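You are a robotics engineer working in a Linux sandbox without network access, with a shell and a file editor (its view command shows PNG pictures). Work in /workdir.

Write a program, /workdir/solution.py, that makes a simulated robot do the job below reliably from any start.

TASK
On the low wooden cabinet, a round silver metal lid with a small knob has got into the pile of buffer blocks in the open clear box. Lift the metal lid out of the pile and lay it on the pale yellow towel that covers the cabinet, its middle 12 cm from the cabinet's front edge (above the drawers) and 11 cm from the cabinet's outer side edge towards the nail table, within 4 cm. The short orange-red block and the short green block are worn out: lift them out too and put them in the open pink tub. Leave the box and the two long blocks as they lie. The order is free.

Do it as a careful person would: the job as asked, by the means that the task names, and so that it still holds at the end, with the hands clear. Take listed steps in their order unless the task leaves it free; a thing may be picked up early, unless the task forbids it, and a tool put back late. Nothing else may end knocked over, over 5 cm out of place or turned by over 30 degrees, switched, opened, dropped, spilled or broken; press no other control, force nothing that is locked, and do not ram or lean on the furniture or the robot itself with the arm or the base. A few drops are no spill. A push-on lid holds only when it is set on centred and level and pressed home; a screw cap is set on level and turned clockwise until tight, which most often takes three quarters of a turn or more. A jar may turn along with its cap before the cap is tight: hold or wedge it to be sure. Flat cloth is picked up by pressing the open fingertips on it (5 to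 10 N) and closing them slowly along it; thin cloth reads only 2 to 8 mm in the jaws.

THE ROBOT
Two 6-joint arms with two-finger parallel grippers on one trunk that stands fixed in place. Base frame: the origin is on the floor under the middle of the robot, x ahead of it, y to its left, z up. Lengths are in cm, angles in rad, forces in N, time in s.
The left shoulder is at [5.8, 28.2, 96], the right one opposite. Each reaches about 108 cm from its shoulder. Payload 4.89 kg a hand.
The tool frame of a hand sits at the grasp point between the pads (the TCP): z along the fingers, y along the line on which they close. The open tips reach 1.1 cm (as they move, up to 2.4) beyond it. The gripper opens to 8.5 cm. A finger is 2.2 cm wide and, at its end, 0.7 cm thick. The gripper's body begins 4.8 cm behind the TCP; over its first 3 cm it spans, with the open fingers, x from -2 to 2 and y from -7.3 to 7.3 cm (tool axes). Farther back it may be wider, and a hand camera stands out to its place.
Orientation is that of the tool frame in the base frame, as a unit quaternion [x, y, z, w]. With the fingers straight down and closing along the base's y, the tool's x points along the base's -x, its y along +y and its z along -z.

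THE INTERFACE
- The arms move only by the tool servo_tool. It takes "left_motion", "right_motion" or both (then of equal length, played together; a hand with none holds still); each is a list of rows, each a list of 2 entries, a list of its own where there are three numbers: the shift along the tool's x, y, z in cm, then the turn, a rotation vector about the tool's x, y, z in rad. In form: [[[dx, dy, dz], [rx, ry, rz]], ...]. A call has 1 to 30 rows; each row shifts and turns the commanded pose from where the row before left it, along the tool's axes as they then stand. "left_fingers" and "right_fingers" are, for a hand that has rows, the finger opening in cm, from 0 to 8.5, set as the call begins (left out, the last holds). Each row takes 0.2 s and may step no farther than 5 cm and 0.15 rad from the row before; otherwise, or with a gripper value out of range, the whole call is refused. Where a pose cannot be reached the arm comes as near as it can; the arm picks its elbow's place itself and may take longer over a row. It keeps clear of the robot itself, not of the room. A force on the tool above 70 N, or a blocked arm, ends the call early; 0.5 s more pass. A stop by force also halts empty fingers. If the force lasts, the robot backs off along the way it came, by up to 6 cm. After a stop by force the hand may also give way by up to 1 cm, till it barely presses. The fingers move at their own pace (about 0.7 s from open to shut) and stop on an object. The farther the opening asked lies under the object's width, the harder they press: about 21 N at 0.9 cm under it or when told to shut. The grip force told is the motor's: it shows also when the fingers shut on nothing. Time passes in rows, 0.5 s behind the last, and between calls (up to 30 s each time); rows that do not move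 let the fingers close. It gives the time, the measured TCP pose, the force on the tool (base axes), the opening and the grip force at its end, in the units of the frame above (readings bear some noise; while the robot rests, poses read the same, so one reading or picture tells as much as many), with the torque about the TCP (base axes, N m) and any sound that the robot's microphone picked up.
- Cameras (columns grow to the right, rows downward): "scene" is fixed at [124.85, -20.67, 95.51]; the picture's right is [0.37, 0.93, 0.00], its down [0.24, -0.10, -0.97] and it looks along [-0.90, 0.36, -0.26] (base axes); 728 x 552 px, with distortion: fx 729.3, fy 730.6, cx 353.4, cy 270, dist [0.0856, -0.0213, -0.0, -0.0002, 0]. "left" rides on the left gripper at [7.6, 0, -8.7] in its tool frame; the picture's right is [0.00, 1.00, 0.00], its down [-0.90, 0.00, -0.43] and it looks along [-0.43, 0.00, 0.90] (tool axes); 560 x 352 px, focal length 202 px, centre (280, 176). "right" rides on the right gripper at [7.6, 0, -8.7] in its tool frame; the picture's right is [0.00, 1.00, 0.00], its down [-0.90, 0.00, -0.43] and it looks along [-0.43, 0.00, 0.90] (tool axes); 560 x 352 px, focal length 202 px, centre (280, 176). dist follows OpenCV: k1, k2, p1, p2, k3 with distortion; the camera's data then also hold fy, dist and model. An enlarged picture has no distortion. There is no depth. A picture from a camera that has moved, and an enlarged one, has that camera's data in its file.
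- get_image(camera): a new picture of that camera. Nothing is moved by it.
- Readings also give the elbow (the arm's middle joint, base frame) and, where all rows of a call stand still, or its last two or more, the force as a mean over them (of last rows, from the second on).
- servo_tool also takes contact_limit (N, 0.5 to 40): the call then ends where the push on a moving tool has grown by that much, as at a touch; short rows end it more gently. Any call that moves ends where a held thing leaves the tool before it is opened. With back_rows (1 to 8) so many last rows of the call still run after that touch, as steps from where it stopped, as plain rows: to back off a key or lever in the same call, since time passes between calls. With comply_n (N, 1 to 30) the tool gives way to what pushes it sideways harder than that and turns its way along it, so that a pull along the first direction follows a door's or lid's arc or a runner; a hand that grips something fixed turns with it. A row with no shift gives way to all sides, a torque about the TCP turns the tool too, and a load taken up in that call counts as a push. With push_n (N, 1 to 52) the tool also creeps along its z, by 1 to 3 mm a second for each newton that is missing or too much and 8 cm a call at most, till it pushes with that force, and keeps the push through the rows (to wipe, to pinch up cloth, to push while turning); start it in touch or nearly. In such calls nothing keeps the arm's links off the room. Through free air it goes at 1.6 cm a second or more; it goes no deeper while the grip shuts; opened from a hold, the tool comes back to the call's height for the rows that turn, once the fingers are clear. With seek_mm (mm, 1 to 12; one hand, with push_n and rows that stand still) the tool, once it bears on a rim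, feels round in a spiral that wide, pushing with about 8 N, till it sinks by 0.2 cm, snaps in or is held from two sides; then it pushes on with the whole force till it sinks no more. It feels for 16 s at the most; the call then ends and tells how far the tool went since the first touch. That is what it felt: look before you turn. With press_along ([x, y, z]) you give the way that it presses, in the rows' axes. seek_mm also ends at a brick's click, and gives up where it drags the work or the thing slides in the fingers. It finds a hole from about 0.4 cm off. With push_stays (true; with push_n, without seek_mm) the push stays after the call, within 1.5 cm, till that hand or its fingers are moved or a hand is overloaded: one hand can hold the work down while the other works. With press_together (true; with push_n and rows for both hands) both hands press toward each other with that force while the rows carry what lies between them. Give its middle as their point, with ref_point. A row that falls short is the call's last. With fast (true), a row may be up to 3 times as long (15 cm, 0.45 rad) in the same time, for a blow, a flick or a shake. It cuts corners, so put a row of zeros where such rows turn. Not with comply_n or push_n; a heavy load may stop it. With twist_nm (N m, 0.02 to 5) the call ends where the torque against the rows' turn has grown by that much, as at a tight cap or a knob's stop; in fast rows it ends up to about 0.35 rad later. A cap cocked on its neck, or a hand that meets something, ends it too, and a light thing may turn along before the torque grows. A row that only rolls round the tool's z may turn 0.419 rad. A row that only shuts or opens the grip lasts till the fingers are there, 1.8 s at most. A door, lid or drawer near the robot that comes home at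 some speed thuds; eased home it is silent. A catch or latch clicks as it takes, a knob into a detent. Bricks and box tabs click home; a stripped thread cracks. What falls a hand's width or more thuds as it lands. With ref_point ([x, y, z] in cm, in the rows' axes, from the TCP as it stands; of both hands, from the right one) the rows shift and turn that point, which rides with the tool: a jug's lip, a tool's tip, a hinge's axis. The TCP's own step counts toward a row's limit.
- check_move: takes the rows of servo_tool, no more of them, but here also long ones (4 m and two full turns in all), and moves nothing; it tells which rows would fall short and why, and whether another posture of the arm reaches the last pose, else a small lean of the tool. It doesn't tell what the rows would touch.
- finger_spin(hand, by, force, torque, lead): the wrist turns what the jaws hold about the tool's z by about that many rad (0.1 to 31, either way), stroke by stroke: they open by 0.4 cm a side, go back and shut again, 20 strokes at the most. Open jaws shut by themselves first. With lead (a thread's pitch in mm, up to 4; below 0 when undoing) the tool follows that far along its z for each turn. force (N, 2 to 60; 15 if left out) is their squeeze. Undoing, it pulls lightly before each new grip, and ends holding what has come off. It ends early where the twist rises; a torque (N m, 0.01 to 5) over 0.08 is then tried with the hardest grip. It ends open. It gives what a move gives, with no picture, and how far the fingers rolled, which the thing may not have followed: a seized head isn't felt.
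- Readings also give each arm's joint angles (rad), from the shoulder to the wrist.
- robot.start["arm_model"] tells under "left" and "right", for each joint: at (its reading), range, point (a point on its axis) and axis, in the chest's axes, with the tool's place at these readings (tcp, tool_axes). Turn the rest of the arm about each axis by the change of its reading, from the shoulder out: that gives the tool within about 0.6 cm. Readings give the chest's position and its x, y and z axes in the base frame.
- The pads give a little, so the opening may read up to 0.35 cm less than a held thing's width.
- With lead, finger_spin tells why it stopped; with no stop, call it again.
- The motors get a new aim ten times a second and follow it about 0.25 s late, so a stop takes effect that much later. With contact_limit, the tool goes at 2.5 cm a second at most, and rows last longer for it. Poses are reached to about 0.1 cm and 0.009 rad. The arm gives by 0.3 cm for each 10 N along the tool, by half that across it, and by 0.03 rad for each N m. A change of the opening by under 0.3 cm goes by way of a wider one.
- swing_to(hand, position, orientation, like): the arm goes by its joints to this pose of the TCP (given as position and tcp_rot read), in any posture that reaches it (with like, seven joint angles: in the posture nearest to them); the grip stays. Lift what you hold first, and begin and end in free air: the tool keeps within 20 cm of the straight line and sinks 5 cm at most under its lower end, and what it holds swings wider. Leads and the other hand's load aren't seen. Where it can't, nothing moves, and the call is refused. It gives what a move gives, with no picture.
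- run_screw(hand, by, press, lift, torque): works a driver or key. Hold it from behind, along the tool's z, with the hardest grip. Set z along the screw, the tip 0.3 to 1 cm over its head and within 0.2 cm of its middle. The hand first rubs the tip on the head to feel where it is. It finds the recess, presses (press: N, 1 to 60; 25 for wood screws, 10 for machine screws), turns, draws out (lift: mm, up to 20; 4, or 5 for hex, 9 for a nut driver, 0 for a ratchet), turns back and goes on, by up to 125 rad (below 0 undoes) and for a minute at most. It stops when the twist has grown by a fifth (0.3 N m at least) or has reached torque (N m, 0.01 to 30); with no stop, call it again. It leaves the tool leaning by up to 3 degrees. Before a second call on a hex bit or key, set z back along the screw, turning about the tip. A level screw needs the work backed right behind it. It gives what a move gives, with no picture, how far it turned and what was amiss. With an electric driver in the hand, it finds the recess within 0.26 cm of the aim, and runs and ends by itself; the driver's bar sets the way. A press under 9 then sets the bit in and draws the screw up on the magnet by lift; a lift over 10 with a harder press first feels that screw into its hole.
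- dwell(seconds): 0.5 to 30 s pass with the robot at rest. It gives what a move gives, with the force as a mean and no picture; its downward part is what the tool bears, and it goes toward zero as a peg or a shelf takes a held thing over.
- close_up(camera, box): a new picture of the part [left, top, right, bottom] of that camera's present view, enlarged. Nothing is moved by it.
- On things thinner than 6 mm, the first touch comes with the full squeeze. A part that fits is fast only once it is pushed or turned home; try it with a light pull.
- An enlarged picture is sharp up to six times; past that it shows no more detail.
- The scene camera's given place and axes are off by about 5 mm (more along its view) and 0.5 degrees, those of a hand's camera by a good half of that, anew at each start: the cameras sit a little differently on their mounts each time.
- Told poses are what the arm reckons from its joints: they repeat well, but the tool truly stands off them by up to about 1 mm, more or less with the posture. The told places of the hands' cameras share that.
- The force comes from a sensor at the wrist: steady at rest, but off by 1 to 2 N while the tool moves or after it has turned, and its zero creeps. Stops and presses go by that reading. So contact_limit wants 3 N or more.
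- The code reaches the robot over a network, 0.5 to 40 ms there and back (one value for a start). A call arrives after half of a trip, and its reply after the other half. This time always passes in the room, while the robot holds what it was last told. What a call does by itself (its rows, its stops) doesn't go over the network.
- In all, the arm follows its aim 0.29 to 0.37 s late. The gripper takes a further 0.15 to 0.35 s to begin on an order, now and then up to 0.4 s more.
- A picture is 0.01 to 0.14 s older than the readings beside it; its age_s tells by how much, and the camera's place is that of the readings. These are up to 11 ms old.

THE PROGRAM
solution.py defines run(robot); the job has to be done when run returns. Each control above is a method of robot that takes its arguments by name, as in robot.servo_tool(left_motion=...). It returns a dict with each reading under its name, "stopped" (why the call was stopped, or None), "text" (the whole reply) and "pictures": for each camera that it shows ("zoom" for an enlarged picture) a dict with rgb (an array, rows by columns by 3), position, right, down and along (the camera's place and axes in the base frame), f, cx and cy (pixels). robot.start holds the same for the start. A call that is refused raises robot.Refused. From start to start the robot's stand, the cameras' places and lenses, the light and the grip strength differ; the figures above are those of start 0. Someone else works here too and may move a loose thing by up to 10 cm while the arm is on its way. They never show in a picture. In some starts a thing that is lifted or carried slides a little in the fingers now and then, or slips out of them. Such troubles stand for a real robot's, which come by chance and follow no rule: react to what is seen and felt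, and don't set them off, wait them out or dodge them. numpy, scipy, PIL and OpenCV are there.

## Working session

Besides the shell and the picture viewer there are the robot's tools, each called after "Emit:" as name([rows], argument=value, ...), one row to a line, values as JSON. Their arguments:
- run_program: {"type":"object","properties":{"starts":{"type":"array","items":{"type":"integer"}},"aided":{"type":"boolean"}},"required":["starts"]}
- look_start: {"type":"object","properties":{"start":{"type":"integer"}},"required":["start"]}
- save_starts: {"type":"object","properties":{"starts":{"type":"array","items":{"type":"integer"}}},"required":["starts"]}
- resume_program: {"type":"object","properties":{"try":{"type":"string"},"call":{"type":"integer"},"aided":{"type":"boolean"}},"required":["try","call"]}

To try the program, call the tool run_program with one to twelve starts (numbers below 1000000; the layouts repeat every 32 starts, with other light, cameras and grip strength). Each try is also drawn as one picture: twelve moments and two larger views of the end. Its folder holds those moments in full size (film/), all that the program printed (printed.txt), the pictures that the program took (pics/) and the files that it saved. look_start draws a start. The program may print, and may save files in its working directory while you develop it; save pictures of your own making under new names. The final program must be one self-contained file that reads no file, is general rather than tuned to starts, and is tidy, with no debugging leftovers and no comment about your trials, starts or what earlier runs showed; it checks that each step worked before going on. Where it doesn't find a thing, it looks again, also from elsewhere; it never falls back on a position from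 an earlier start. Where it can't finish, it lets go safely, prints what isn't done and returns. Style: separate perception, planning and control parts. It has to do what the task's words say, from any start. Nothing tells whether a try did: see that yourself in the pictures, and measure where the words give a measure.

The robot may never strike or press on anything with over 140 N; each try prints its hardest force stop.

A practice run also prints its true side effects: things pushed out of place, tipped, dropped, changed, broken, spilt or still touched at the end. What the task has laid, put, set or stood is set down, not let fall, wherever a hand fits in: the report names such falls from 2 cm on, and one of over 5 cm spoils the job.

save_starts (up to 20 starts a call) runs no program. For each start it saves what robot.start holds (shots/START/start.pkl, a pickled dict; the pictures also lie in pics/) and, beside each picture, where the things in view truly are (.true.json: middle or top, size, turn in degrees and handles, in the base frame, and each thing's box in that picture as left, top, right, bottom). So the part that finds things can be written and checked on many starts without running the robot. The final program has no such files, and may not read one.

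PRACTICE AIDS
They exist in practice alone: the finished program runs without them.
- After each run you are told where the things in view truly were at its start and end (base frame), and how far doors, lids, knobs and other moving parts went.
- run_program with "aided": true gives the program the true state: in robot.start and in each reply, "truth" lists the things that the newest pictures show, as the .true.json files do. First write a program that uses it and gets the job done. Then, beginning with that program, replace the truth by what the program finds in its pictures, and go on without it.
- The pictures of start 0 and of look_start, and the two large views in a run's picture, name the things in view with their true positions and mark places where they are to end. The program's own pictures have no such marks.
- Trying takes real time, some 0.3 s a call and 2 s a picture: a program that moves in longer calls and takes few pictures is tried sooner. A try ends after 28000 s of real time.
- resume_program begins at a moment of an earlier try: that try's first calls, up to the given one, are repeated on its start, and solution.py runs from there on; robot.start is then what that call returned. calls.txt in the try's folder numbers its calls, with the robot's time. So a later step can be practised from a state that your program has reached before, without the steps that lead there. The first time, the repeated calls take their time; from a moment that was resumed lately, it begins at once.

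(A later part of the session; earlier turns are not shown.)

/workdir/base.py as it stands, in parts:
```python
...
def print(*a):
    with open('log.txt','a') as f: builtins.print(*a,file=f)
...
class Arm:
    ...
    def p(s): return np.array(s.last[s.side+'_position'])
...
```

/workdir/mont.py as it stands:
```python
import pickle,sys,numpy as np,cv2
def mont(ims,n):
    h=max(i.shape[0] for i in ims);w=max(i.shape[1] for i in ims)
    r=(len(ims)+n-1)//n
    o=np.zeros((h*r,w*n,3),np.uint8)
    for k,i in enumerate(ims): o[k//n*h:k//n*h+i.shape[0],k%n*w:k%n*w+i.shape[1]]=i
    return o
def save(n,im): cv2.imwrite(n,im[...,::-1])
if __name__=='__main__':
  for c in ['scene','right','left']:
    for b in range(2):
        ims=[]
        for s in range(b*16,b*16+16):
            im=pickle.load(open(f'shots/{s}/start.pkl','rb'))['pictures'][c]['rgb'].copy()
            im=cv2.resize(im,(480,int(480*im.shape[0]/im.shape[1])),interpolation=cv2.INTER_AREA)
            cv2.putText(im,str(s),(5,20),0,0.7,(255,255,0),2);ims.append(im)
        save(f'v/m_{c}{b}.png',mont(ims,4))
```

Emit:
run_program(starts=[4,7,8,11,13,15], aided=true)

```text
start 4: the program ran to its end; ended at 52 s after 59 calls; force stops 0; side effects: none; picture: runs/006_start4/film.png
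truly, at the start (base frame, cm): plug middle [75.2, 18.5, 66.0], turned 1.0 degrees; cream cabinet towel middle [74.2, 1.6, 59.8], its own corners [[57.7, -20.2, 59.8], [87.7, -20.5, 60.1], [89.3, 21.7, 59.8], [59.4, 22.3, 59.8]], 100% lying open; green buffer block middle [65.2, 18.3, 63.3], turned 0.0 degrees; pink tub middle [66.2, 1.9, 62.1], turned 0.0 degrees; orange buffer block middle [65.2, 14.2, 62.7], turned 0.0 degrees; first chair outer armrest middle [68.5, 48.8, 68.0], turned to -0.0 degrees (shut 0.0, open 100.0); grey buffer block middle [72.0, 17.7, 61.7], turned 1.0 degrees; clear tool box middle [70.0, 16.0, 63.3], turned 0.0 degrees; yellow buffer block middle [72.0, 14.6, 61.7], turned 0.0 degrees
truly, at the end (base frame, cm): plug middle [75.2, 18.5, 66.0], turned 1.0 degrees; cream cabinet towel middle [74.2, 1.6, 59.8], its own corners [[57.7, -20.2, 59.8], [87.7, -20.5, 60.1], [89.3, 21.7, 59.8], [59.4, 22.3, 59.8]], 100% lying open; green buffer block middle [65.2, 18.3, 63.3], turned 0.0 degrees; pink tub middle [66.2, 1.9, 62.1], turned 0.0 degrees; orange buffer block middle [65.2, 14.2, 62.7], turned 0.0 degrees; first cabinet top drawer middle [71.1, 1.3, 49.8], slid to 0.0 (shut 0.0, open 26.0); yellow buffer block middle [72.0, 14.6, 61.7], turned 0.0 degrees; clear tool box middle [70.0, 16.0, 63.3], turned 0.0 degrees; grey buffer block middle [72.0, 17.7, 61.7], turned 1.0 degrees; first cabinet second drawer middle [71.1, 1.3, 40.2], slid to 0.0 (shut 0.0, open 26.0); first chair outer armrest middle [68.5, 48.8, 68.0], turned to -0.0 degrees (shut 0.0, open 100.0); first cabinet third drawer middle [70.8, 1.3, 28.9], slid to 0.0 (shut 0.0, open 26.0)
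truly, parts that move: first chair outer armrest turns from 0 (shut) to 100 (open) degrees: -0 at the start, -0 to -0 on the way, -0 at the end; first cabinet top drawer slides from 0 (shut) to 260 (open) mm: 0 at the start, 0 to 0 on the way, 0 at the end; first cabinet second drawer slides from 0 (shut) to 260 (open) mm: 0 at the start, 0 to 0 on the way, 0 at the end; first cabinet third drawer slides from 0 (shut) to 260 (open) mm: 0 at the start, 0 to 0 on the way, 0 at the end

start 7: the program ran to its end; ended at 57 s after 59 calls; force stops 0; side effects: none; picture: runs/006_start7/film.png
truly, at the start (base frame, cm): plug middle [65.2, 8.5, 66.0], turned 1.0 degrees; cream cabinet towel middle [64.2, -8.4, 59.8], its own corners [[47.7, -30.2, 59.8], [77.7, -30.5, 60.1], [79.3, 11.7, 59.8], [49.4, 12.3, 59.8]], 100% lying open; green buffer block middle [55.2, 8.3, 63.3], turned 0.0 degrees; pink tub middle [56.2, -8.1, 62.1], turned 0.0 degrees; orange buffer block middle [55.2, 4.2, 62.7], turned 0.0 degrees; first chair outer armrest middle [58.5, 38.8, 68.0], turned to -0.0 degrees (shut 0.0, open 100.0); grey buffer block middle [62.0, 7.7, 61.7], turned 1.0 degrees; clear tool box middle [60.0, 6.0, 63.3], turned 0.0 degrees; yellow buffer block middle [62.0, 4.6, 61.7], turned 0.0 degrees; first cabinet top drawer middle [61.1, -8.7, 49.8], slid to 0.0 (shut 0.0, open 26.0)
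truly, at the end (base frame, cm): plug middle [65.2, 8.5, 66.0], turned 1.0 degrees; cream cabinet towel middle [64.2, -8.4, 59.8], its own corners [[47.7, -30.2, 59.8], [77.7, -30.5, 60.1], [79.3, 11.7, 59.8], [49.4, 12.3, 59.8]], 100% lying open; green buffer block middle [55.2, 8.3, 63.3], turned 0.0 degrees; pink tub middle [56.2, -8.1, 62.1], turned 0.0 degrees; orange buffer block middle [55.2, 4.2, 62.7], turned 0.0 degrees; yellow buffer block middle [62.0, 4.6, 61.7], turned 0.0 degrees; clear tool box middle [60.0, 6.0, 63.3], turned 0.0 degrees; grey buffer block middle [62.0, 7.7, 61.7], turned 1.0 degrees; first chair outer armrest middle [58.5, 38.8, 68.0], turned to -0.0 degrees (shut 0.0, open 100.0)
truly, parts that move: first chair outer armrest turns from 0 (shut) to 100 (open) degrees: -0 at the start, -0 to -0 on the way, -0 at the end; first cabinet top drawer slides from 0 (shut) to 260 (open) mm: 0 at the start, 0 to 0 on the way, 0 at the end; first cabinet second drawer slides from 0 (shut) to 260 (open) mm: 0 at the start, 0 to 0 on the way, 0 at the end

start 8: the program ran to its end; ended at 55 s after 59 calls; force stops 0; side effects: none; picture: runs/006_start8/film.png
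truly, at the start (base frame, cm): plug middle [70.2, 13.5, 66.0], turned 1.0 degrees; cream cabinet towel middle [69.2, -3.4, 59.8], its own corners [[52.7, -25.2, 59.8], [82.7, -25.5, 60.1], [84.3, 16.7, 59.8], [54.4, 17.3, 59.8]], 100% lying open; green buffer block middle [60.2, 13.3, 63.3], turned 0.0 degrees; pink tub middle [61.2, -3.1, 62.1], turned 0.0 degrees; orange buffer block middle [60.2, 9.2, 62.7], turned 0.0 degrees; first chair outer armrest middle [63.5, 43.8, 68.0], turned to -0.0 degrees (shut 0.0, open 100.0); clear tool box middle [65.0, 11.0, 63.3], turned 0.0 degrees; grey buffer block middle [67.0, 12.7, 61.7], turned 1.0 degrees; yellow buffer block middle [67.0, 9.6, 61.7], turned 0.0 degrees
truly, at the end (base frame, cm): plug middle [70.2, 13.5, 66.0], turned 1.0 degrees; cream cabinet towel middle [69.2, -3.4, 59.8], its own corners [[52.7, -25.2, 59.8], [82.7, -25.5, 60.1], [84.3, 16.7, 59.8], [54.4, 17.3, 59.8]], 100% lying open; green buffer block middle [60.2, 13.3, 63.3], turned 0.0 degrees; pink tub middle [61.2, -3.1, 62.1], turned 0.0 degrees; orange buffer block middle [60.2, 9.2, 62.7], turned 0.0 degrees; first cabinet top drawer middle [66.1, -3.7, 49.8], slid to 0.0 (shut 0.0, open 26.0); yellow buffer block middle [67.0, 9.6, 61.7], turned 0.0 degrees; clear tool box middle [65.0, 11.0, 63.3], turned 0.0 degrees; grey buffer block middle [67.0, 12.7, 61.7], turned 1.0 degrees; first cabinet second drawer middle [66.1, -3.7, 40.2], slid to 0.0 (shut 0.0, open 26.0); first chair outer armrest middle [63.5, 43.8, 68.0], turned to -0.0 degrees (shut 0.0, open 100.0); first cabinet third drawer middle [65.8, -3.7, 28.9], slid to 0.0 (shut 0.0, open 26.0)
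truly, parts that move: first chair outer armrest turns from 0 (shut) to 100 (open) degrees: -0 at the start, -0 to -0 on the way, -0 at the end; first cabinet top drawer slides from 0 (shut) to 260 (open) mm: 0 at the start, 0 to 0 on the way, 0 at the end; first cabinet second drawer slides from 0 (shut) to 260 (open) mm: 0 at the start, 0 to 0 on the way, 0 at the end; first cabinet third drawer slides from 0 (shut) to 260 (open) mm: 0 at the start, 0 to 0 on the way, 0 at the end

start 11: the program ran to its end; ended at 55 s after 59 calls; force stops 0; side effects: none; picture: runs/006_start11/film.png
truly, at the start (base frame, cm): plug middle [65.2, 18.5, 66.0], turned 1.0 degrees; cream cabinet towel middle [64.2, 1.6, 59.8], its own corners [[47.7, -20.2, 59.8], [77.7, -20.5, 60.1], [79.3, 21.7, 59.8], [49.4, 22.3, 59.8]], 100% lying open; green buffer block middle [55.2, 18.3, 63.3], turned 0.0 degrees; pink tub middle [56.2, 1.9, 62.1], turned 0.0 degrees; orange buffer block middle [55.2, 14.2, 62.7], turned 0.0 degrees; first chair outer armrest middle [58.5, 48.8, 68.0], turned to -0.0 degrees (shut 0.0, open 100.0); grey buffer block middle [62.0, 17.7, 61.7], turned 1.0 degrees; clear tool box middle [60.0, 16.0, 63.3], turned 0.0 degrees; yellow buffer block middle [62.0, 14.6, 61.7], turned 0.0 degrees; first cabinet top drawer middle [61.1, 1.3, 49.8], slid to 0.0 (shut 0.0, open 26.0)
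truly, at the end (base frame, cm): plug middle [65.2, 18.5, 66.0], turned 1.0 degrees; cream cabinet towel middle [64.2, 1.6, 59.8], its own corners [[47.7, -20.2, 59.8], [77.7, -20.5, 60.1], [79.3, 21.7, 59.8], [49.4, 22.3, 59.8]], 100% lying open; green buffer block middle [55.2, 18.3, 63.3], turned 0.0 degrees; pink tub middle [56.2, 1.9, 62.1], turned 0.0 degrees; orange buffer block middle [55.2, 14.2, 62.7], turned 0.0 degrees; first cabinet top drawer middle [61.1, 1.3, 49.8], slid to 0.0 (shut 0.0, open 26.0); yellow buffer block middle [62.0, 14.6, 61.7], turned 0.0 degrees; clear tool box middle [60.0, 16.0, 63.3], turned 0.0 degrees; grey buffer block middle [62.0, 17.7, 61.7], turned 1.0 degrees; first cabinet second drawer middle [61.1, 1.3, 40.2], slid to 0.0 (shut 0.0, open 26.0); first chair outer armrest middle [58.5, 48.8, 68.0], turned to -0.0 degrees (shut 0.0, open 100.0); first cabinet third drawer middle [60.8, 1.3, 28.9], slid to 0.0 (shut 0.0, open 26.0)
truly, parts that move: first chair outer armrest turns from 0 (shut) to 100 (open) degrees: -0 at the start, -0 to -0 on the way, -0 at the end; first cabinet top drawer slides from 0 (shut) to 260 (open) mm: 0 at the start, 0 to 0 on the way, 0 at the end; first cabinet second drawer slides from 0 (shut) to 260 (open) mm: 0 at the start, 0 to 0 on the way, 0 at the end; first cabinet third drawer slides from 0 (shut) to 260 (open) mm: 0 at the start, 0 to 0 on the way, 0 at the end

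start 13: the program ran to its end; ended at 54 s after 59 calls; force stops 0; side effects: none; picture: runs/006_start13/film.png
truly, at the start (base frame, cm): plug middle [75.2, 13.5, 66.0], turned 1.0 degrees; cream cabinet towel middle [74.2, -3.4, 59.8], its own corners [[57.7, -25.2, 59.8], [87.7, -25.5, 60.1], [89.3, 16.7, 59.8], [59.4, 17.3, 59.8]], 100% lying open; green buffer block middle [65.2, 13.3, 63.3], turned 0.0 degrees; pink tub middle [66.2, -3.1, 62.1], turned 0.0 degrees; orange buffer block middle [65.2, 9.2, 62.7], turned 0.0 degrees; first chair outer armrest middle [68.5, 43.8, 68.0], turned to -0.0 degrees (shut 0.0, open 100.0); clear tool box middle [70.0, 11.0, 63.3], turned 0.0 degrees; grey buffer block middle [72.0, 12.7, 61.7], turned 1.0 degrees; yellow buffer block middle [72.0, 9.6, 61.7], turned 0.0 degrees
truly, at the end (base frame, cm): plug middle [75.2, 13.5, 66.0], turned 1.0 degrees; cream cabinet towel middle [74.2, -3.4, 59.8], its own corners [[57.7, -25.2, 59.8], [87.7, -25.5, 60.1], [89.3, 16.7, 59.8], [59.4, 17.3, 59.8]], 100% lying open; green buffer block middle [65.2, 13.3, 63.3], turned 0.0 degrees; pink tub middle [66.2, -3.1, 62.1], turned 0.0 degrees; orange buffer block middle [65.2, 9.2, 62.7], turned 0.0 degrees; first cabinet top drawer middle [71.1, -3.7, 49.8], slid to 0.0 (shut 0.0, open 26.0); yellow buffer block middle [72.0, 9.6, 61.7], turned 0.0 degrees; clear tool box middle [70.0, 11.0, 63.3], turned 0.0 degrees; grey buffer block middle [72.0, 12.7, 61.7], turned 1.0 degrees; first cabinet second drawer middle [71.1, -3.7, 40.2], slid to 0.0 (shut 0.0, open 26.0); first chair outer armrest middle [68.5, 43.8, 68.0], turned to -0.0 degrees (shut 0.0, open 100.0); first cabinet third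 drawer middle [70.8, -3.7, 28.9], slid to 0.0 (shut 0.0, open 26.0)
truly, parts that move: first chair outer armrest turns from 0 (shut) to 100 (open) degrees: -0 at the start, -0 to -0 on the way, -0 at the end; first cabinet top drawer slides from 0 (shut) to 260 (open) mm: 0 at the start, 0 to 0 on the way, 0 at the end; first cabinet second drawer slides from 0 (shut) to 260 (open) mm: 0 at the start, 0 to 0 on the way, 0 at the end; first cabinet third drawer slides from 0 (shut) to 260 (open) mm: 0 at the start, 0 to 0 on the way, 0 at the end

start 15: the program ran to its end; ended at 56 s after 59 calls; force stops 0; side effects: none; picture: runs/006_start15/film.png
truly, at the start (base frame, cm): plug middle [65.2, 8.5, 66.0], turned 1.0 degrees; cream cabinet towel middle [64.2, -8.4, 59.8], its own corners [[47.7, -30.2, 59.8], [77.7, -30.5, 60.1], [79.3, 11.7, 59.8], [49.4, 12.3, 59.8]], 100% lying open; green buffer block middle [55.2, 8.3, 63.3], turned 0.0 degrees; pink tub middle [56.2, -8.1, 62.1], turned 0.0 degrees; orange buffer block middle [55.2, 4.2, 62.7], turned 0.0 degrees; first chair outer armrest middle [58.5, 38.8, 68.0], turned to -0.0 degrees (shut 0.0, open 100.0); grey buffer block middle [62.0, 7.7, 61.7], turned 1.0 degrees; clear tool box middle [60.0, 6.0, 63.3], turned 0.0 degrees; yellow buffer block middle [62.0, 4.6, 61.7], turned 0.0 degrees
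truly, at the end (base frame, cm): plug middle [65.2, 8.5, 66.0], turned 1.0 degrees; cream cabinet towel middle [64.2, -8.4, 59.8], its own corners [[47.7, -30.2, 59.8], [77.7, -30.5, 60.1], [79.3, 11.7, 59.8], [49.4, 12.3, 59.8]], 100% lying open; green buffer block middle [55.2, 8.3, 63.3], turned 0.0 degrees; pink tub middle [56.2, -8.1, 62.1], turned 0.0 degrees; orange buffer block middle [55.2, 4.2, 62.7], turned 0.0 degrees; first cabinet top drawer middle [61.1, -8.7, 49.8], slid to 0.0 (shut 0.0, open 26.0); yellow buffer block middle [62.0, 4.6, 61.7], turned 0.0 degrees; clear tool box middle [60.0, 6.0, 63.3], turned 0.0 degrees; grey buffer block middle [62.0, 7.7, 61.7], turned 1.0 degrees; first chair outer armrest middle [58.5, 38.8, 68.0], turned to -0.0 degrees (shut 0.0, open 100.0)
truly, parts that move: first chair outer armrest turns from 0 (shut) to 100 (open) degrees: -0 at the start, -0 to -0 on the way, -0 at the end; first cabinet top drawer slides from 0 (shut) to 260 (open) mm: 0 at the start, 0 to 0 on the way, 0 at the end; first cabinet second drawer slides from 0 (shut) to 260 (open) mm: 0 at the start, 0 to 0 on the way, 0 at the end
```

```bash
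cd /workdir; tail -3 runs/006_start4/log.txt; sed -n 4,12p runs/006_start4/log.txt | cut -c1-120; python3 - <<'E'
import pickle
from mont import *
ims=[]
for s,idx in ((8,[0,1,2,3,4,6,7,9,11]),(15,[27,28,29])):
    S=pickle.load(open(f'runs/006_start{s}/shots.pkl','rb'))
    ims+=[S[i]['pic']['rgb'] for i in idx]
save('v/a.png',mont(ims,3))
E
```

```text
{'stopped': None, 'text': 'every row is in reach', 'every row is in reach': '', 'pictures': {}}
{'stopped': None, 'text': 'right hand would fall short: row 1 (row 1: joint 3 at its end (1 is at the shoulder); short by 53.1 cm and 0.0 rad; no clear posture reaches the last pose from here)', 'right hand would fall short': 'row 1 (row 1: joint 3 at its end (1 is at the shoulder); short by 53.1 cm and 0.0 rad; no clear posture reaches the last pose from here)', 'pictures': {}}
{'stopped': None, 'text': 'right hand would fall short: row 2 (row 2: joint 6 at its end (1 is at the shoulder); short by 0.1 cm and 0.244 rad; another posture of the arm reaches the last pose)', 'right hand would fall short': 'row 2 (row 2: joint 6 at its end (1 is at the shoulder); short by 0.1 cm and 0.244 rad; another posture of the arm reaches the last pose)', 'pictures': {}}
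go [ 75.2 -20.4  88.8] -> [ 75.2  -20.35  88.83] rot err 0.002 None [0.5, -0.1, -0.3] 8.52 0.1 7.7 []
go [75.2 -2.4 88.8] -> [75.21 -2.42 88.89] rot err 0.002 None [0.5, -0.7, -0.9] 8.52 0.1 10.0 []
go [71.2 15.6 88.8] -> [71.22 15.56 88.76] rot err 0.0072 None [0.2, -0.6, -0.1] 8.52 0.1 12.4 []
go [64.2 12.5 77. ] -> [64.29 12.39 77.1 ] rot err 0.0047 None [-3.1, -1.2, -2.5] 8.52 0.1 16.1 []
go [74.2 12.5 78. ] -> [74.18 12.42 77.94] rot err 0.0047 None [-2.3, -1.1, -2.6] 8.52 0.2 17.9 []
go [81.2  6.5 77. ] -> [81.18  6.52 77.02] rot err 0.0047 None [-2.8, -0.6, -2.6] 8.52 0.0 19.8 []
go [54.2  8.2 77. ] -> [54.16  8.39 77.07] rot err 0.0076 None [-2.8, -1.5, -2.9] 8.52 0.2 22.9 []
go [64.2  8.2 78. ] -> [64.23  8.18 77.99] rot err 0.0053 None [-2.7, -1.1, -2.3] 8.52 0.1 24.7 []
go [71.2  2.2 77. ] -> [71.18  2.23 76.9 ] rot err 0.0069 None [-2.3, -1.5, -2.4] 8.52 0.0 26.6 []
```

View /workdir/v/a.png

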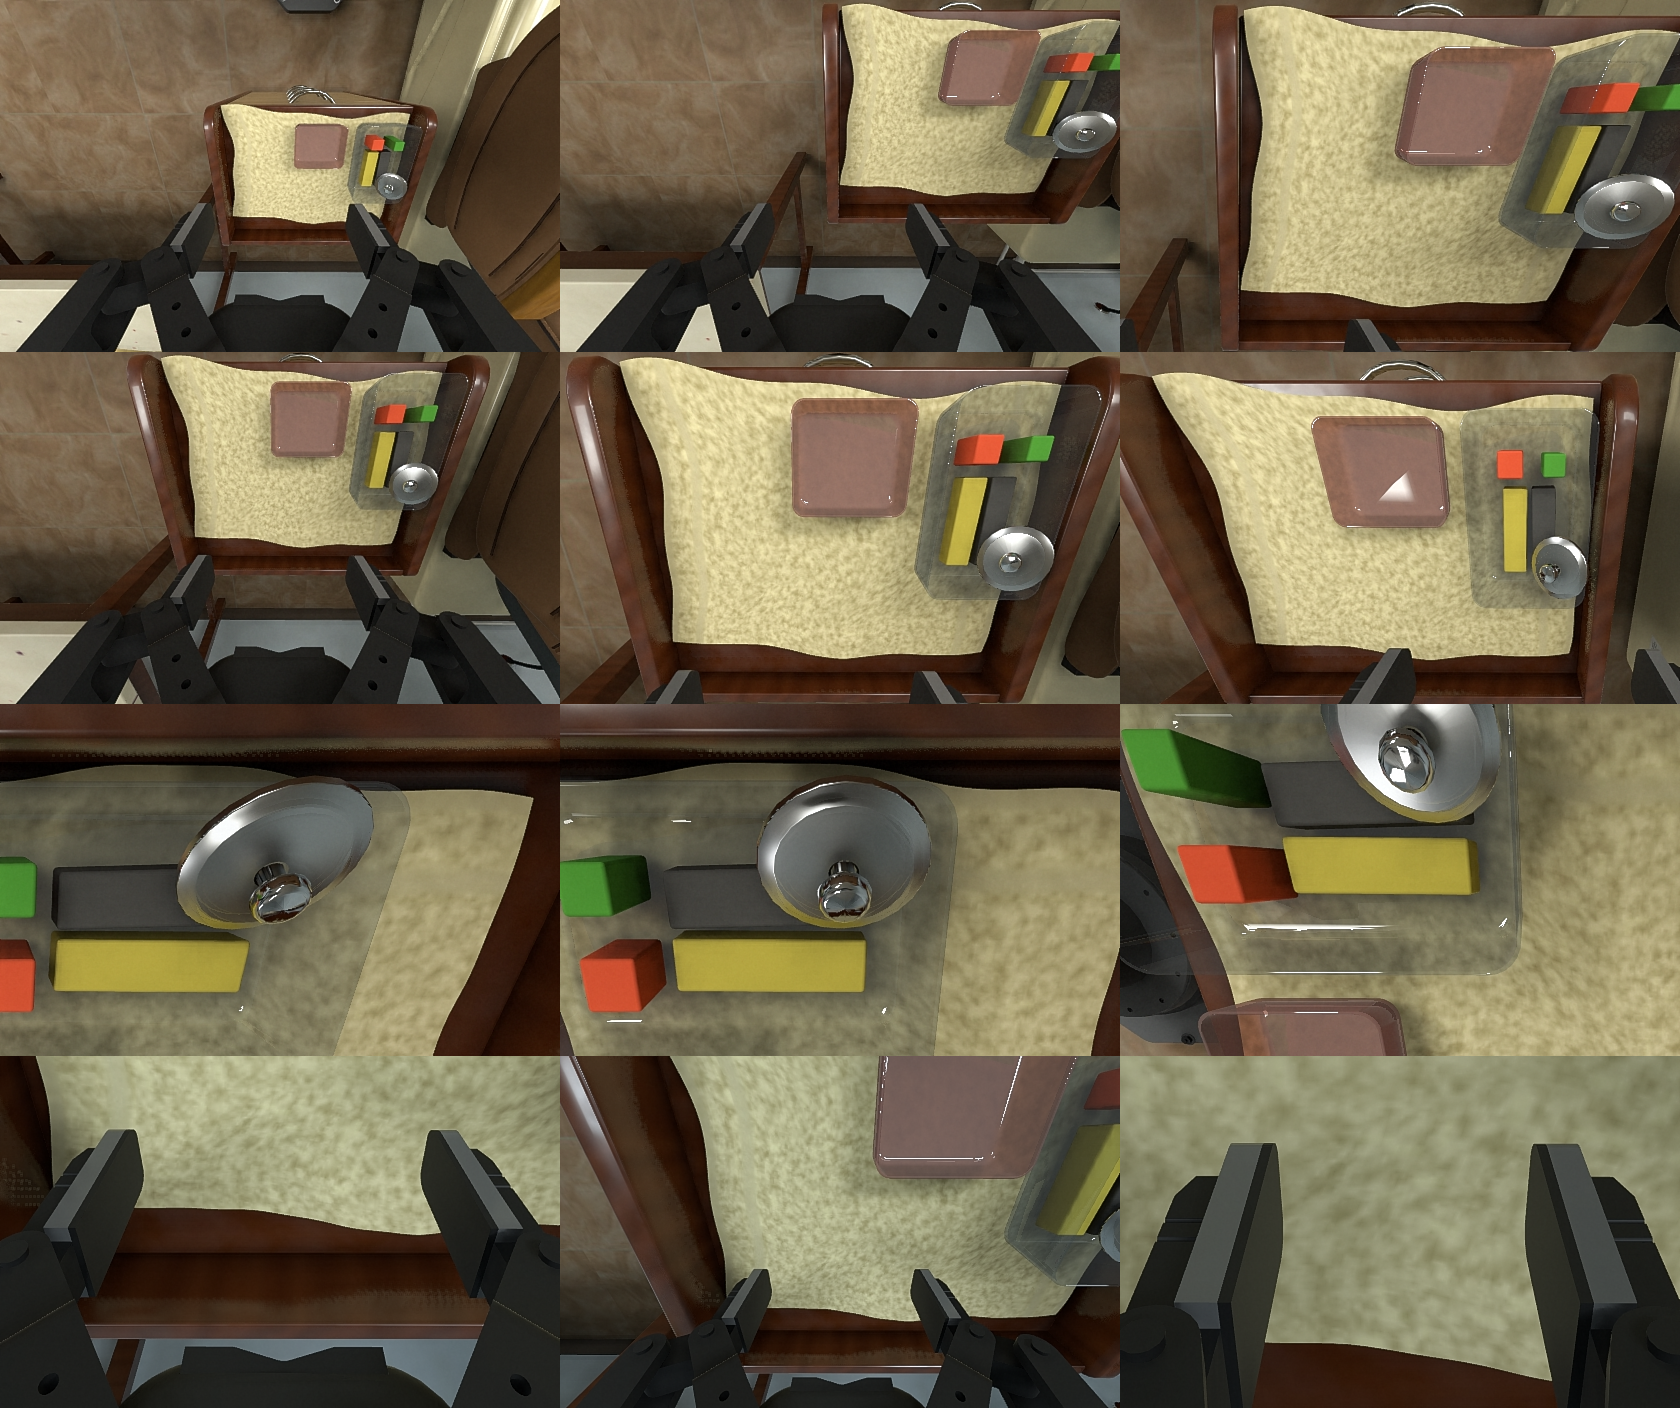

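```bash
cd /workdir; cat > ba.py <<'E'
import pickle,numpy as np,cv2,time
from scipy.spatial.transform import Rotation as Rot
from scipy.optimize import least_squares
class V:
    def __init__(s,p):
        s.rgb=p['rgb']; s.c0=np.array(p['position']); s.M0=np.column_stack([p['right'],p['down'],p['along']]); s.f0=p['f']; s.pp=np.array([p['cx'],p['cy']]); s.set(np.zeros(7))
    def set(s,e): s.c=s.c0+s.M0@e[:3]; s.M=s.M0@Rot.from_rotvec(e[3:6]).as_matrix(); s.f=s.f0*(1+e[6])
    def proj(s,P):
        q=(P-s.c)@s.M; return q[...,:2]/np.maximum(q[...,2:],1e-3)*s.f+s.pp
    def plane(s,u,z):
        d=np.concatenate([(u-s.pp)/s.f,np.ones(u.shape[:-1]+(1,))],-1)@s.M.T
        return s.c+d*((z-s.c[2])/d[...,2:])
K=12
def rect(v,o,z,n):
    g=np.stack(np.meshgrid(o[0]+np.arange(n[0])/K,o[1]+np.arange(n[1])/K,[z],indexing='ij'),-1)[:,:,0]
    u=v.proj(g).astype(np.float32)
    im=cv2.remap(v.rgb.astype(np.float32).mean(2),u[...,0],u[...,1],cv2.INTER_LINEAR)
    return cv2.GaussianBlur(im,(0,0),1.0)-cv2.GaussianBlur(im,(0,0),8),im
def match(vs,t):
    o=t[:2]+[-12,-18]; n=(25*K,26*K)
    R=[rect(v,o,60,n) for v in vs]; obs=[]; h=18;m=20
    for a in range(len(vs)):
      for b in range(a+1,len(vs)):
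        ua=[];ub=[]
        for i in range(h+m,n[0]-h-m,30):
          for j in range(h+m,n[1]-h-m,30):
            if R[a][1][i-h:i+h,j-h:j+h].min()<70 or R[b][1][i-h-8:i+h+8,j-h-8:j+h+8].min()<70: continue
            P=o+np.array([i,j])/K
            if P[0]<t[0]+1 and P[1]>t[1]-10: continue
            c=cv2.matchTemplate(R[b][0][i-h-m:i+h+m,j-h-m:j+h+m],R[a][0][i-h:i+h,j-h:j+h],cv2.TM_CCOEFF_NORMED)
            y,x=np.unravel_index(c.argmax(),c.shape)
            if c.max()<0.75 or min(x,y)==0 or max(x,y)==2*m: continue
            dy=(c[y-1,x]-c[y+1,x])/2/(c[y-1,x]+c[y+1,x]-2*c[y,x]);dx=(c[y,x-1]-c[y,x+1])/2/(c[y,x-1]+c[y,x+1]-2*c[y,x])
            ua.append(vs[a].proj(np.array([*P,60]))); ub.append(vs[b].proj(np.array([*(P+np.array([y+dy-m,x+dx-m])/K),60])))
        if ua: obs.append((a,b,np.array(ua),np.array(ub)))
    return obs
def solve(vs,obs,usef):
    def res(x):
        e=x[:7].copy()
        for v in vs: v.set(e)
        return np.concatenate([(vs[a].plane(ua,x[7])-vs[b].plane(ub,x[7]))[:,:2].ravel() for a,b,ua,ub in obs]+[[x[6]*(0 if usef else 1e4)]])
    r=least_squares(res,np.r_[np.zeros(7),60],loss='soft_l1',f_scale=0.05)
    return r.x,np.sqrt(np.mean(r.fun**2)),len(r.fun)//2
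if __name__=='__main__':
  np.set_printoptions(precision=3,suppress=True,linewidth=150)
  out={}
  for s in (4,7,8,11,13,15):
    S=pickle.load(open(f'runs/006_start{s}/shots.pkl','rb'))
    t=np.array(S[0]['truth']['cream cabinet towel']['centre'])
    idx=[2,4,6]+list(range(19,27))
    vs=[V(S[i]['pic']) for i in idx]; obs=match(vs,t)
    for nm,sub,uf in (('all f',range(11),1),('all',range(11),0),('few',[0,1,2,3,4,10],0),('few2',[0,1,2,4,7],0)):
        x,e,n=solve(vs,[o for o in obs if o[0] in sub and o[1] in sub],uf)
        print(s,nm.ljust(6),x[:3],np.degrees(x[3:6]),x[6:],round(e,3),n)
        if nm=='all': out[s]=x
  pickle.dump(out,open('ba.pkl','wb'))
E
python3 ba.py
```

```text
4 all f  [ 0.153 -0.148 -0.234] [-0.231  0.118  0.027] [ 0.001 60.029] 0.028 1943
4 all    [ 0.152 -0.155 -0.203] [-0.241  0.12   0.027] [ 0.    60.029] 0.028 1943
4 few    [ 0.189 -0.184 -0.223] [-0.311  0.071  0.022] [ 0.    60.051] 0.022 559
4 few2   [ 0.225 -0.182 -0.111] [-0.283  0.06   0.021] [ 0.    59.945] 0.025 384
7 all f  [0.155 0.078 0.158] [ 0.196  0.309 -0.13 ] [ 0.001 60.008] 0.024 1949
7 all    [0.155 0.071 0.189] [ 0.185  0.31  -0.13 ] [ 0.    60.008] 0.024 1949
7 few    [0.133 0.049 0.228] [ 0.179  0.35  -0.127] [ 0.    59.962] 0.018 559
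7 few2   [0.153 0.057 0.195] [ 0.167  0.295 -0.132] [ 0.    60.002] 0.019 384
8 all f  [ 0.053  0.11  -0.806] [-0.425 -0.186 -0.048] [ 0.001 60.063] 0.032 1949
8 all    [ 0.052  0.102 -0.772] [-0.435 -0.185 -0.048] [ 0.    60.063] 0.032 1949
8 few    [ 0.021  0.126 -0.749] [-0.367 -0.141 -0.037] [ 0.    60.032] 0.025 558
8 few2   [-0.003  0.067 -0.849] [-0.466 -0.113 -0.032] [ 0.    60.117] 0.027 384
11 all f  [ 0.145  0.22  -0.541] [-0.205 -0.257  0.272] [ 0.001 60.003] 0.04 1955
11 all    [ 0.144  0.214 -0.516] [-0.213 -0.256  0.272] [ 0.    60.003] 0.04 1955
11 few    [ 0.152  0.233 -0.529] [-0.192 -0.276  0.271] [ 0.    60.018] 0.018 558
11 few2   [ 0.193  0.191 -0.458] [-0.242 -0.287  0.27 ] [ 0.    59.945] 0.021 384
13 all f  [ 0.143 -0.028 -0.297] [-0.126 -0.057  0.292] [-0.001 60.007] 0.048 1945
13 all    [ 0.143 -0.022 -0.323] [-0.118 -0.058  0.292] [-0.    60.006] 0.048 1945
13 few    [ 0.16  -0.036 -0.301] [-0.134 -0.08   0.291] [ 0.    59.982] 0.023 559
13 few2   [ 0.244 -0.017 -0.225] [-0.104 -0.18   0.281] [ 0.    59.922] 0.023 384
15 all f  [-0.033 -0.18  -0.088] [ 0.178 -0.01  -0.156] [ 0.002 60.078] 0.034 1949
15 all    [-0.034 -0.193 -0.033] [ 0.159 -0.007 -0.156] [ 0.    60.078] 0.035 1949
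15 few    [-0.027 -0.169 -0.003] [ 0.205 -0.021 -0.16 ] [ 0.    60.053] 0.018 559
15 few2   [-0.027 -0.201  0.005] [ 0.163 -0.003 -0.157] [ 0.    60.041] 0.02 384
```

```bash
cd /workdir; cat > col.py <<'E'
import pickle,glob,numpy as np,cv2
from ba import V
np.set_printoptions(precision=2,suppress=True,linewidth=150)
pts={'towel':[(5,-10,.2),(-5,-14,.2),(9,0,.2)],'tub':[(-8,0,.6),(-10,-2,.6),(-6,2,.6)],'tubwall':[(-8,5.6,3.5)],'orange':[(-9,12.6,5.2)],'orangeside':[(-9,11.4,3.5)],'green':[(-9,16.7,6.3)],'greenside':[(-9,15.7,4.5)],'yellow':[(-3,13,3.1)],'grey':[(-5,16.4,3.1)],'boxfloor':[(-3,10,.6),(-11.5,13,.6)],'lid':[(2.5,17.8,6),(-0.8,17.8,6)],'woodfront':[(-15,0,0),(-14.6,4,0)],'woodback':[(16.5,-8,0)],'woodside':[(0,-23.6,8),(-10,-23.6,8)],'floor':[(-5,-35,0),(-12,-40,0)]}
out={k:[] for k in pts}; raw=[]
for f in sorted(glob.glob('runs/00[456]_*/shots.pkl')):
    S=pickle.load(open(f,'rb')); sh=S[3] if '006' in f else S[0]
    v=V(sh['pic']); t=np.array(sh['truth']['cream cabinet towel']['centre']); im=np.log(cv2.GaussianBlur(v.rgb.astype(np.float32),(0,0),1)+4)
    def at(p):
        u=np.round(v.proj(t+p)).astype(int)
        return im[u[1],u[0]] if u[1]>=0 else None
    ref=np.median([at(p) for p in pts['towel']],0); raw.append([ref[0]-ref[1],ref[1]-ref[2],ref[1]])
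    for k,ps in pts.items():
        for p in ps:
            c=at(p)
            if c is not None: c=c-ref; out[k].append([c[0]-c[1],c[1]-c[2],c.max()])
print('raw towel',np.min(raw,0),np.median(raw,0),np.max(raw,0))
for k,o in out.items(): print(k.ljust(10),np.min(o,0),np.median(o,0),np.max(o,0))
E
python3 col.py
```

```text
raw towel [-0.01  0.21  5.14] [0.06 0.29 5.28] [0.11 0.39 5.49]
towel      [-0.05 -0.08 -0.09] [0. 0. 0.] [0.01 0.03 0.17]
tub        [ 0.19 -0.2  -0.43] [ 0.2  -0.17 -0.35] [ 0.22 -0.15 -0.31]
tubwall    [ 0.19 -0.13 -0.59] [ 0.23 -0.1  -0.54] [ 0.24 -0.06 -0.44]
orange     [0.77 0.15 0.03] [0.84 0.16 0.08] [0.86 0.18 0.13]
orangeside [ 0.88  0.21 -0.42] [ 0.9   0.24 -0.29] [ 0.93  0.29 -0.18]
green      [-0.67  0.65 -0.27] [-0.65  0.68 -0.22] [-0.62  0.7  -0.14]
greenside  [-0.51  0.62 -1.03] [-0.46  0.69 -0.83] [-0.4   0.74 -0.73]
yellow     [ 0.02  0.56 -0.11] [ 0.03  0.59 -0.05] [0.04 0.62 0.02]
grey       [-0.06 -0.25 -0.79] [-0.04 -0.22 -0.71] [-0.02 -0.2  -0.61]
boxfloor   [-0.06 -0.12 -0.61] [-0.01 -0.07 -0.46] [ 0.03 -0.   -0.27]
lid        [-0.12 -0.31 -0.61] [-0.08 -0.25 -0.21] [-0.02 -0.22  0.62]
woodfront  [ 0.   -0.21 -0.9 ] [ 0.21 -0.14 -0.7 ] [ 0.34 -0.02  0.02]
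woodback   [ 0.51  0.13 -1.08] [ 0.56  0.25 -0.98] [ 0.63  0.43 -0.93]
woodside   [ 0.1  -0.05 -0.69] [ 0.14 -0.02 -0.59] [ 0.17  0.02 -0.46]
floor      [ 0.09 -0.05 -1.22] [ 0.13 -0.03 -0.49] [ 0.25  0.07 -0.41]
```

```bash
cd /workdir; cat > rect.py <<'E'
import pickle,numpy as np,cv2
from ba import V
from mont import *
E=pickle.load(open('ba.pkl','rb')); ims=[]
s=8
S=pickle.load(open(f'runs/006_start{s}/shots.pkl','rb'))
for z in (59.6,68):
  for i in (1,3,5):
    v=V(S[i]['pic']); v.set(E[s]); K=10
    g=np.stack(np.meshgrid(48+np.arange(44*K)/K,-35+np.arange(62*K)/K,[z],indexing='ij'),-1)[:,:,0]
    u=v.proj(g).astype(np.float32); im=cv2.remap(v.rgb,u[...,0],u[...,1],cv2.INTER_LINEAR)
    im=(255*(im/255)**.7).astype(np.uint8)
    for x in range(50,92,5): cv2.line(im,(0,(x-48)*K),(8,(x-48)*K),(0,255,255)); cv2.putText(im,str(x),(10,(x-48)*K+4),0,.35,(0,255,255))
    for y in range(-30,26,5): cv2.line(im,((y+35)*K,0),((y+35)*K,8),(0,255,255)); cv2.putText(im,str(y),((y+35)*K-8,20),0,.35,(0,255,255))
    im[50,::4]=255; im[::4,70]=255; im[::4,556]=255
    ims.append(im); print(v.c)
save('v/a.png',mont(ims,3))
E
python3 rect.py
```

```text
[ 62.2499077  -25.47961484  98.34117744]
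[62.270062   -7.34983629 98.28124458]
[58.3297534  10.52020003 98.32113623]
[ 62.2499077  -25.47961484  98.34117744]
[62.270062   -7.34983629 98.28124458]
[58.3297534  10.52020003 98.32113623]
```

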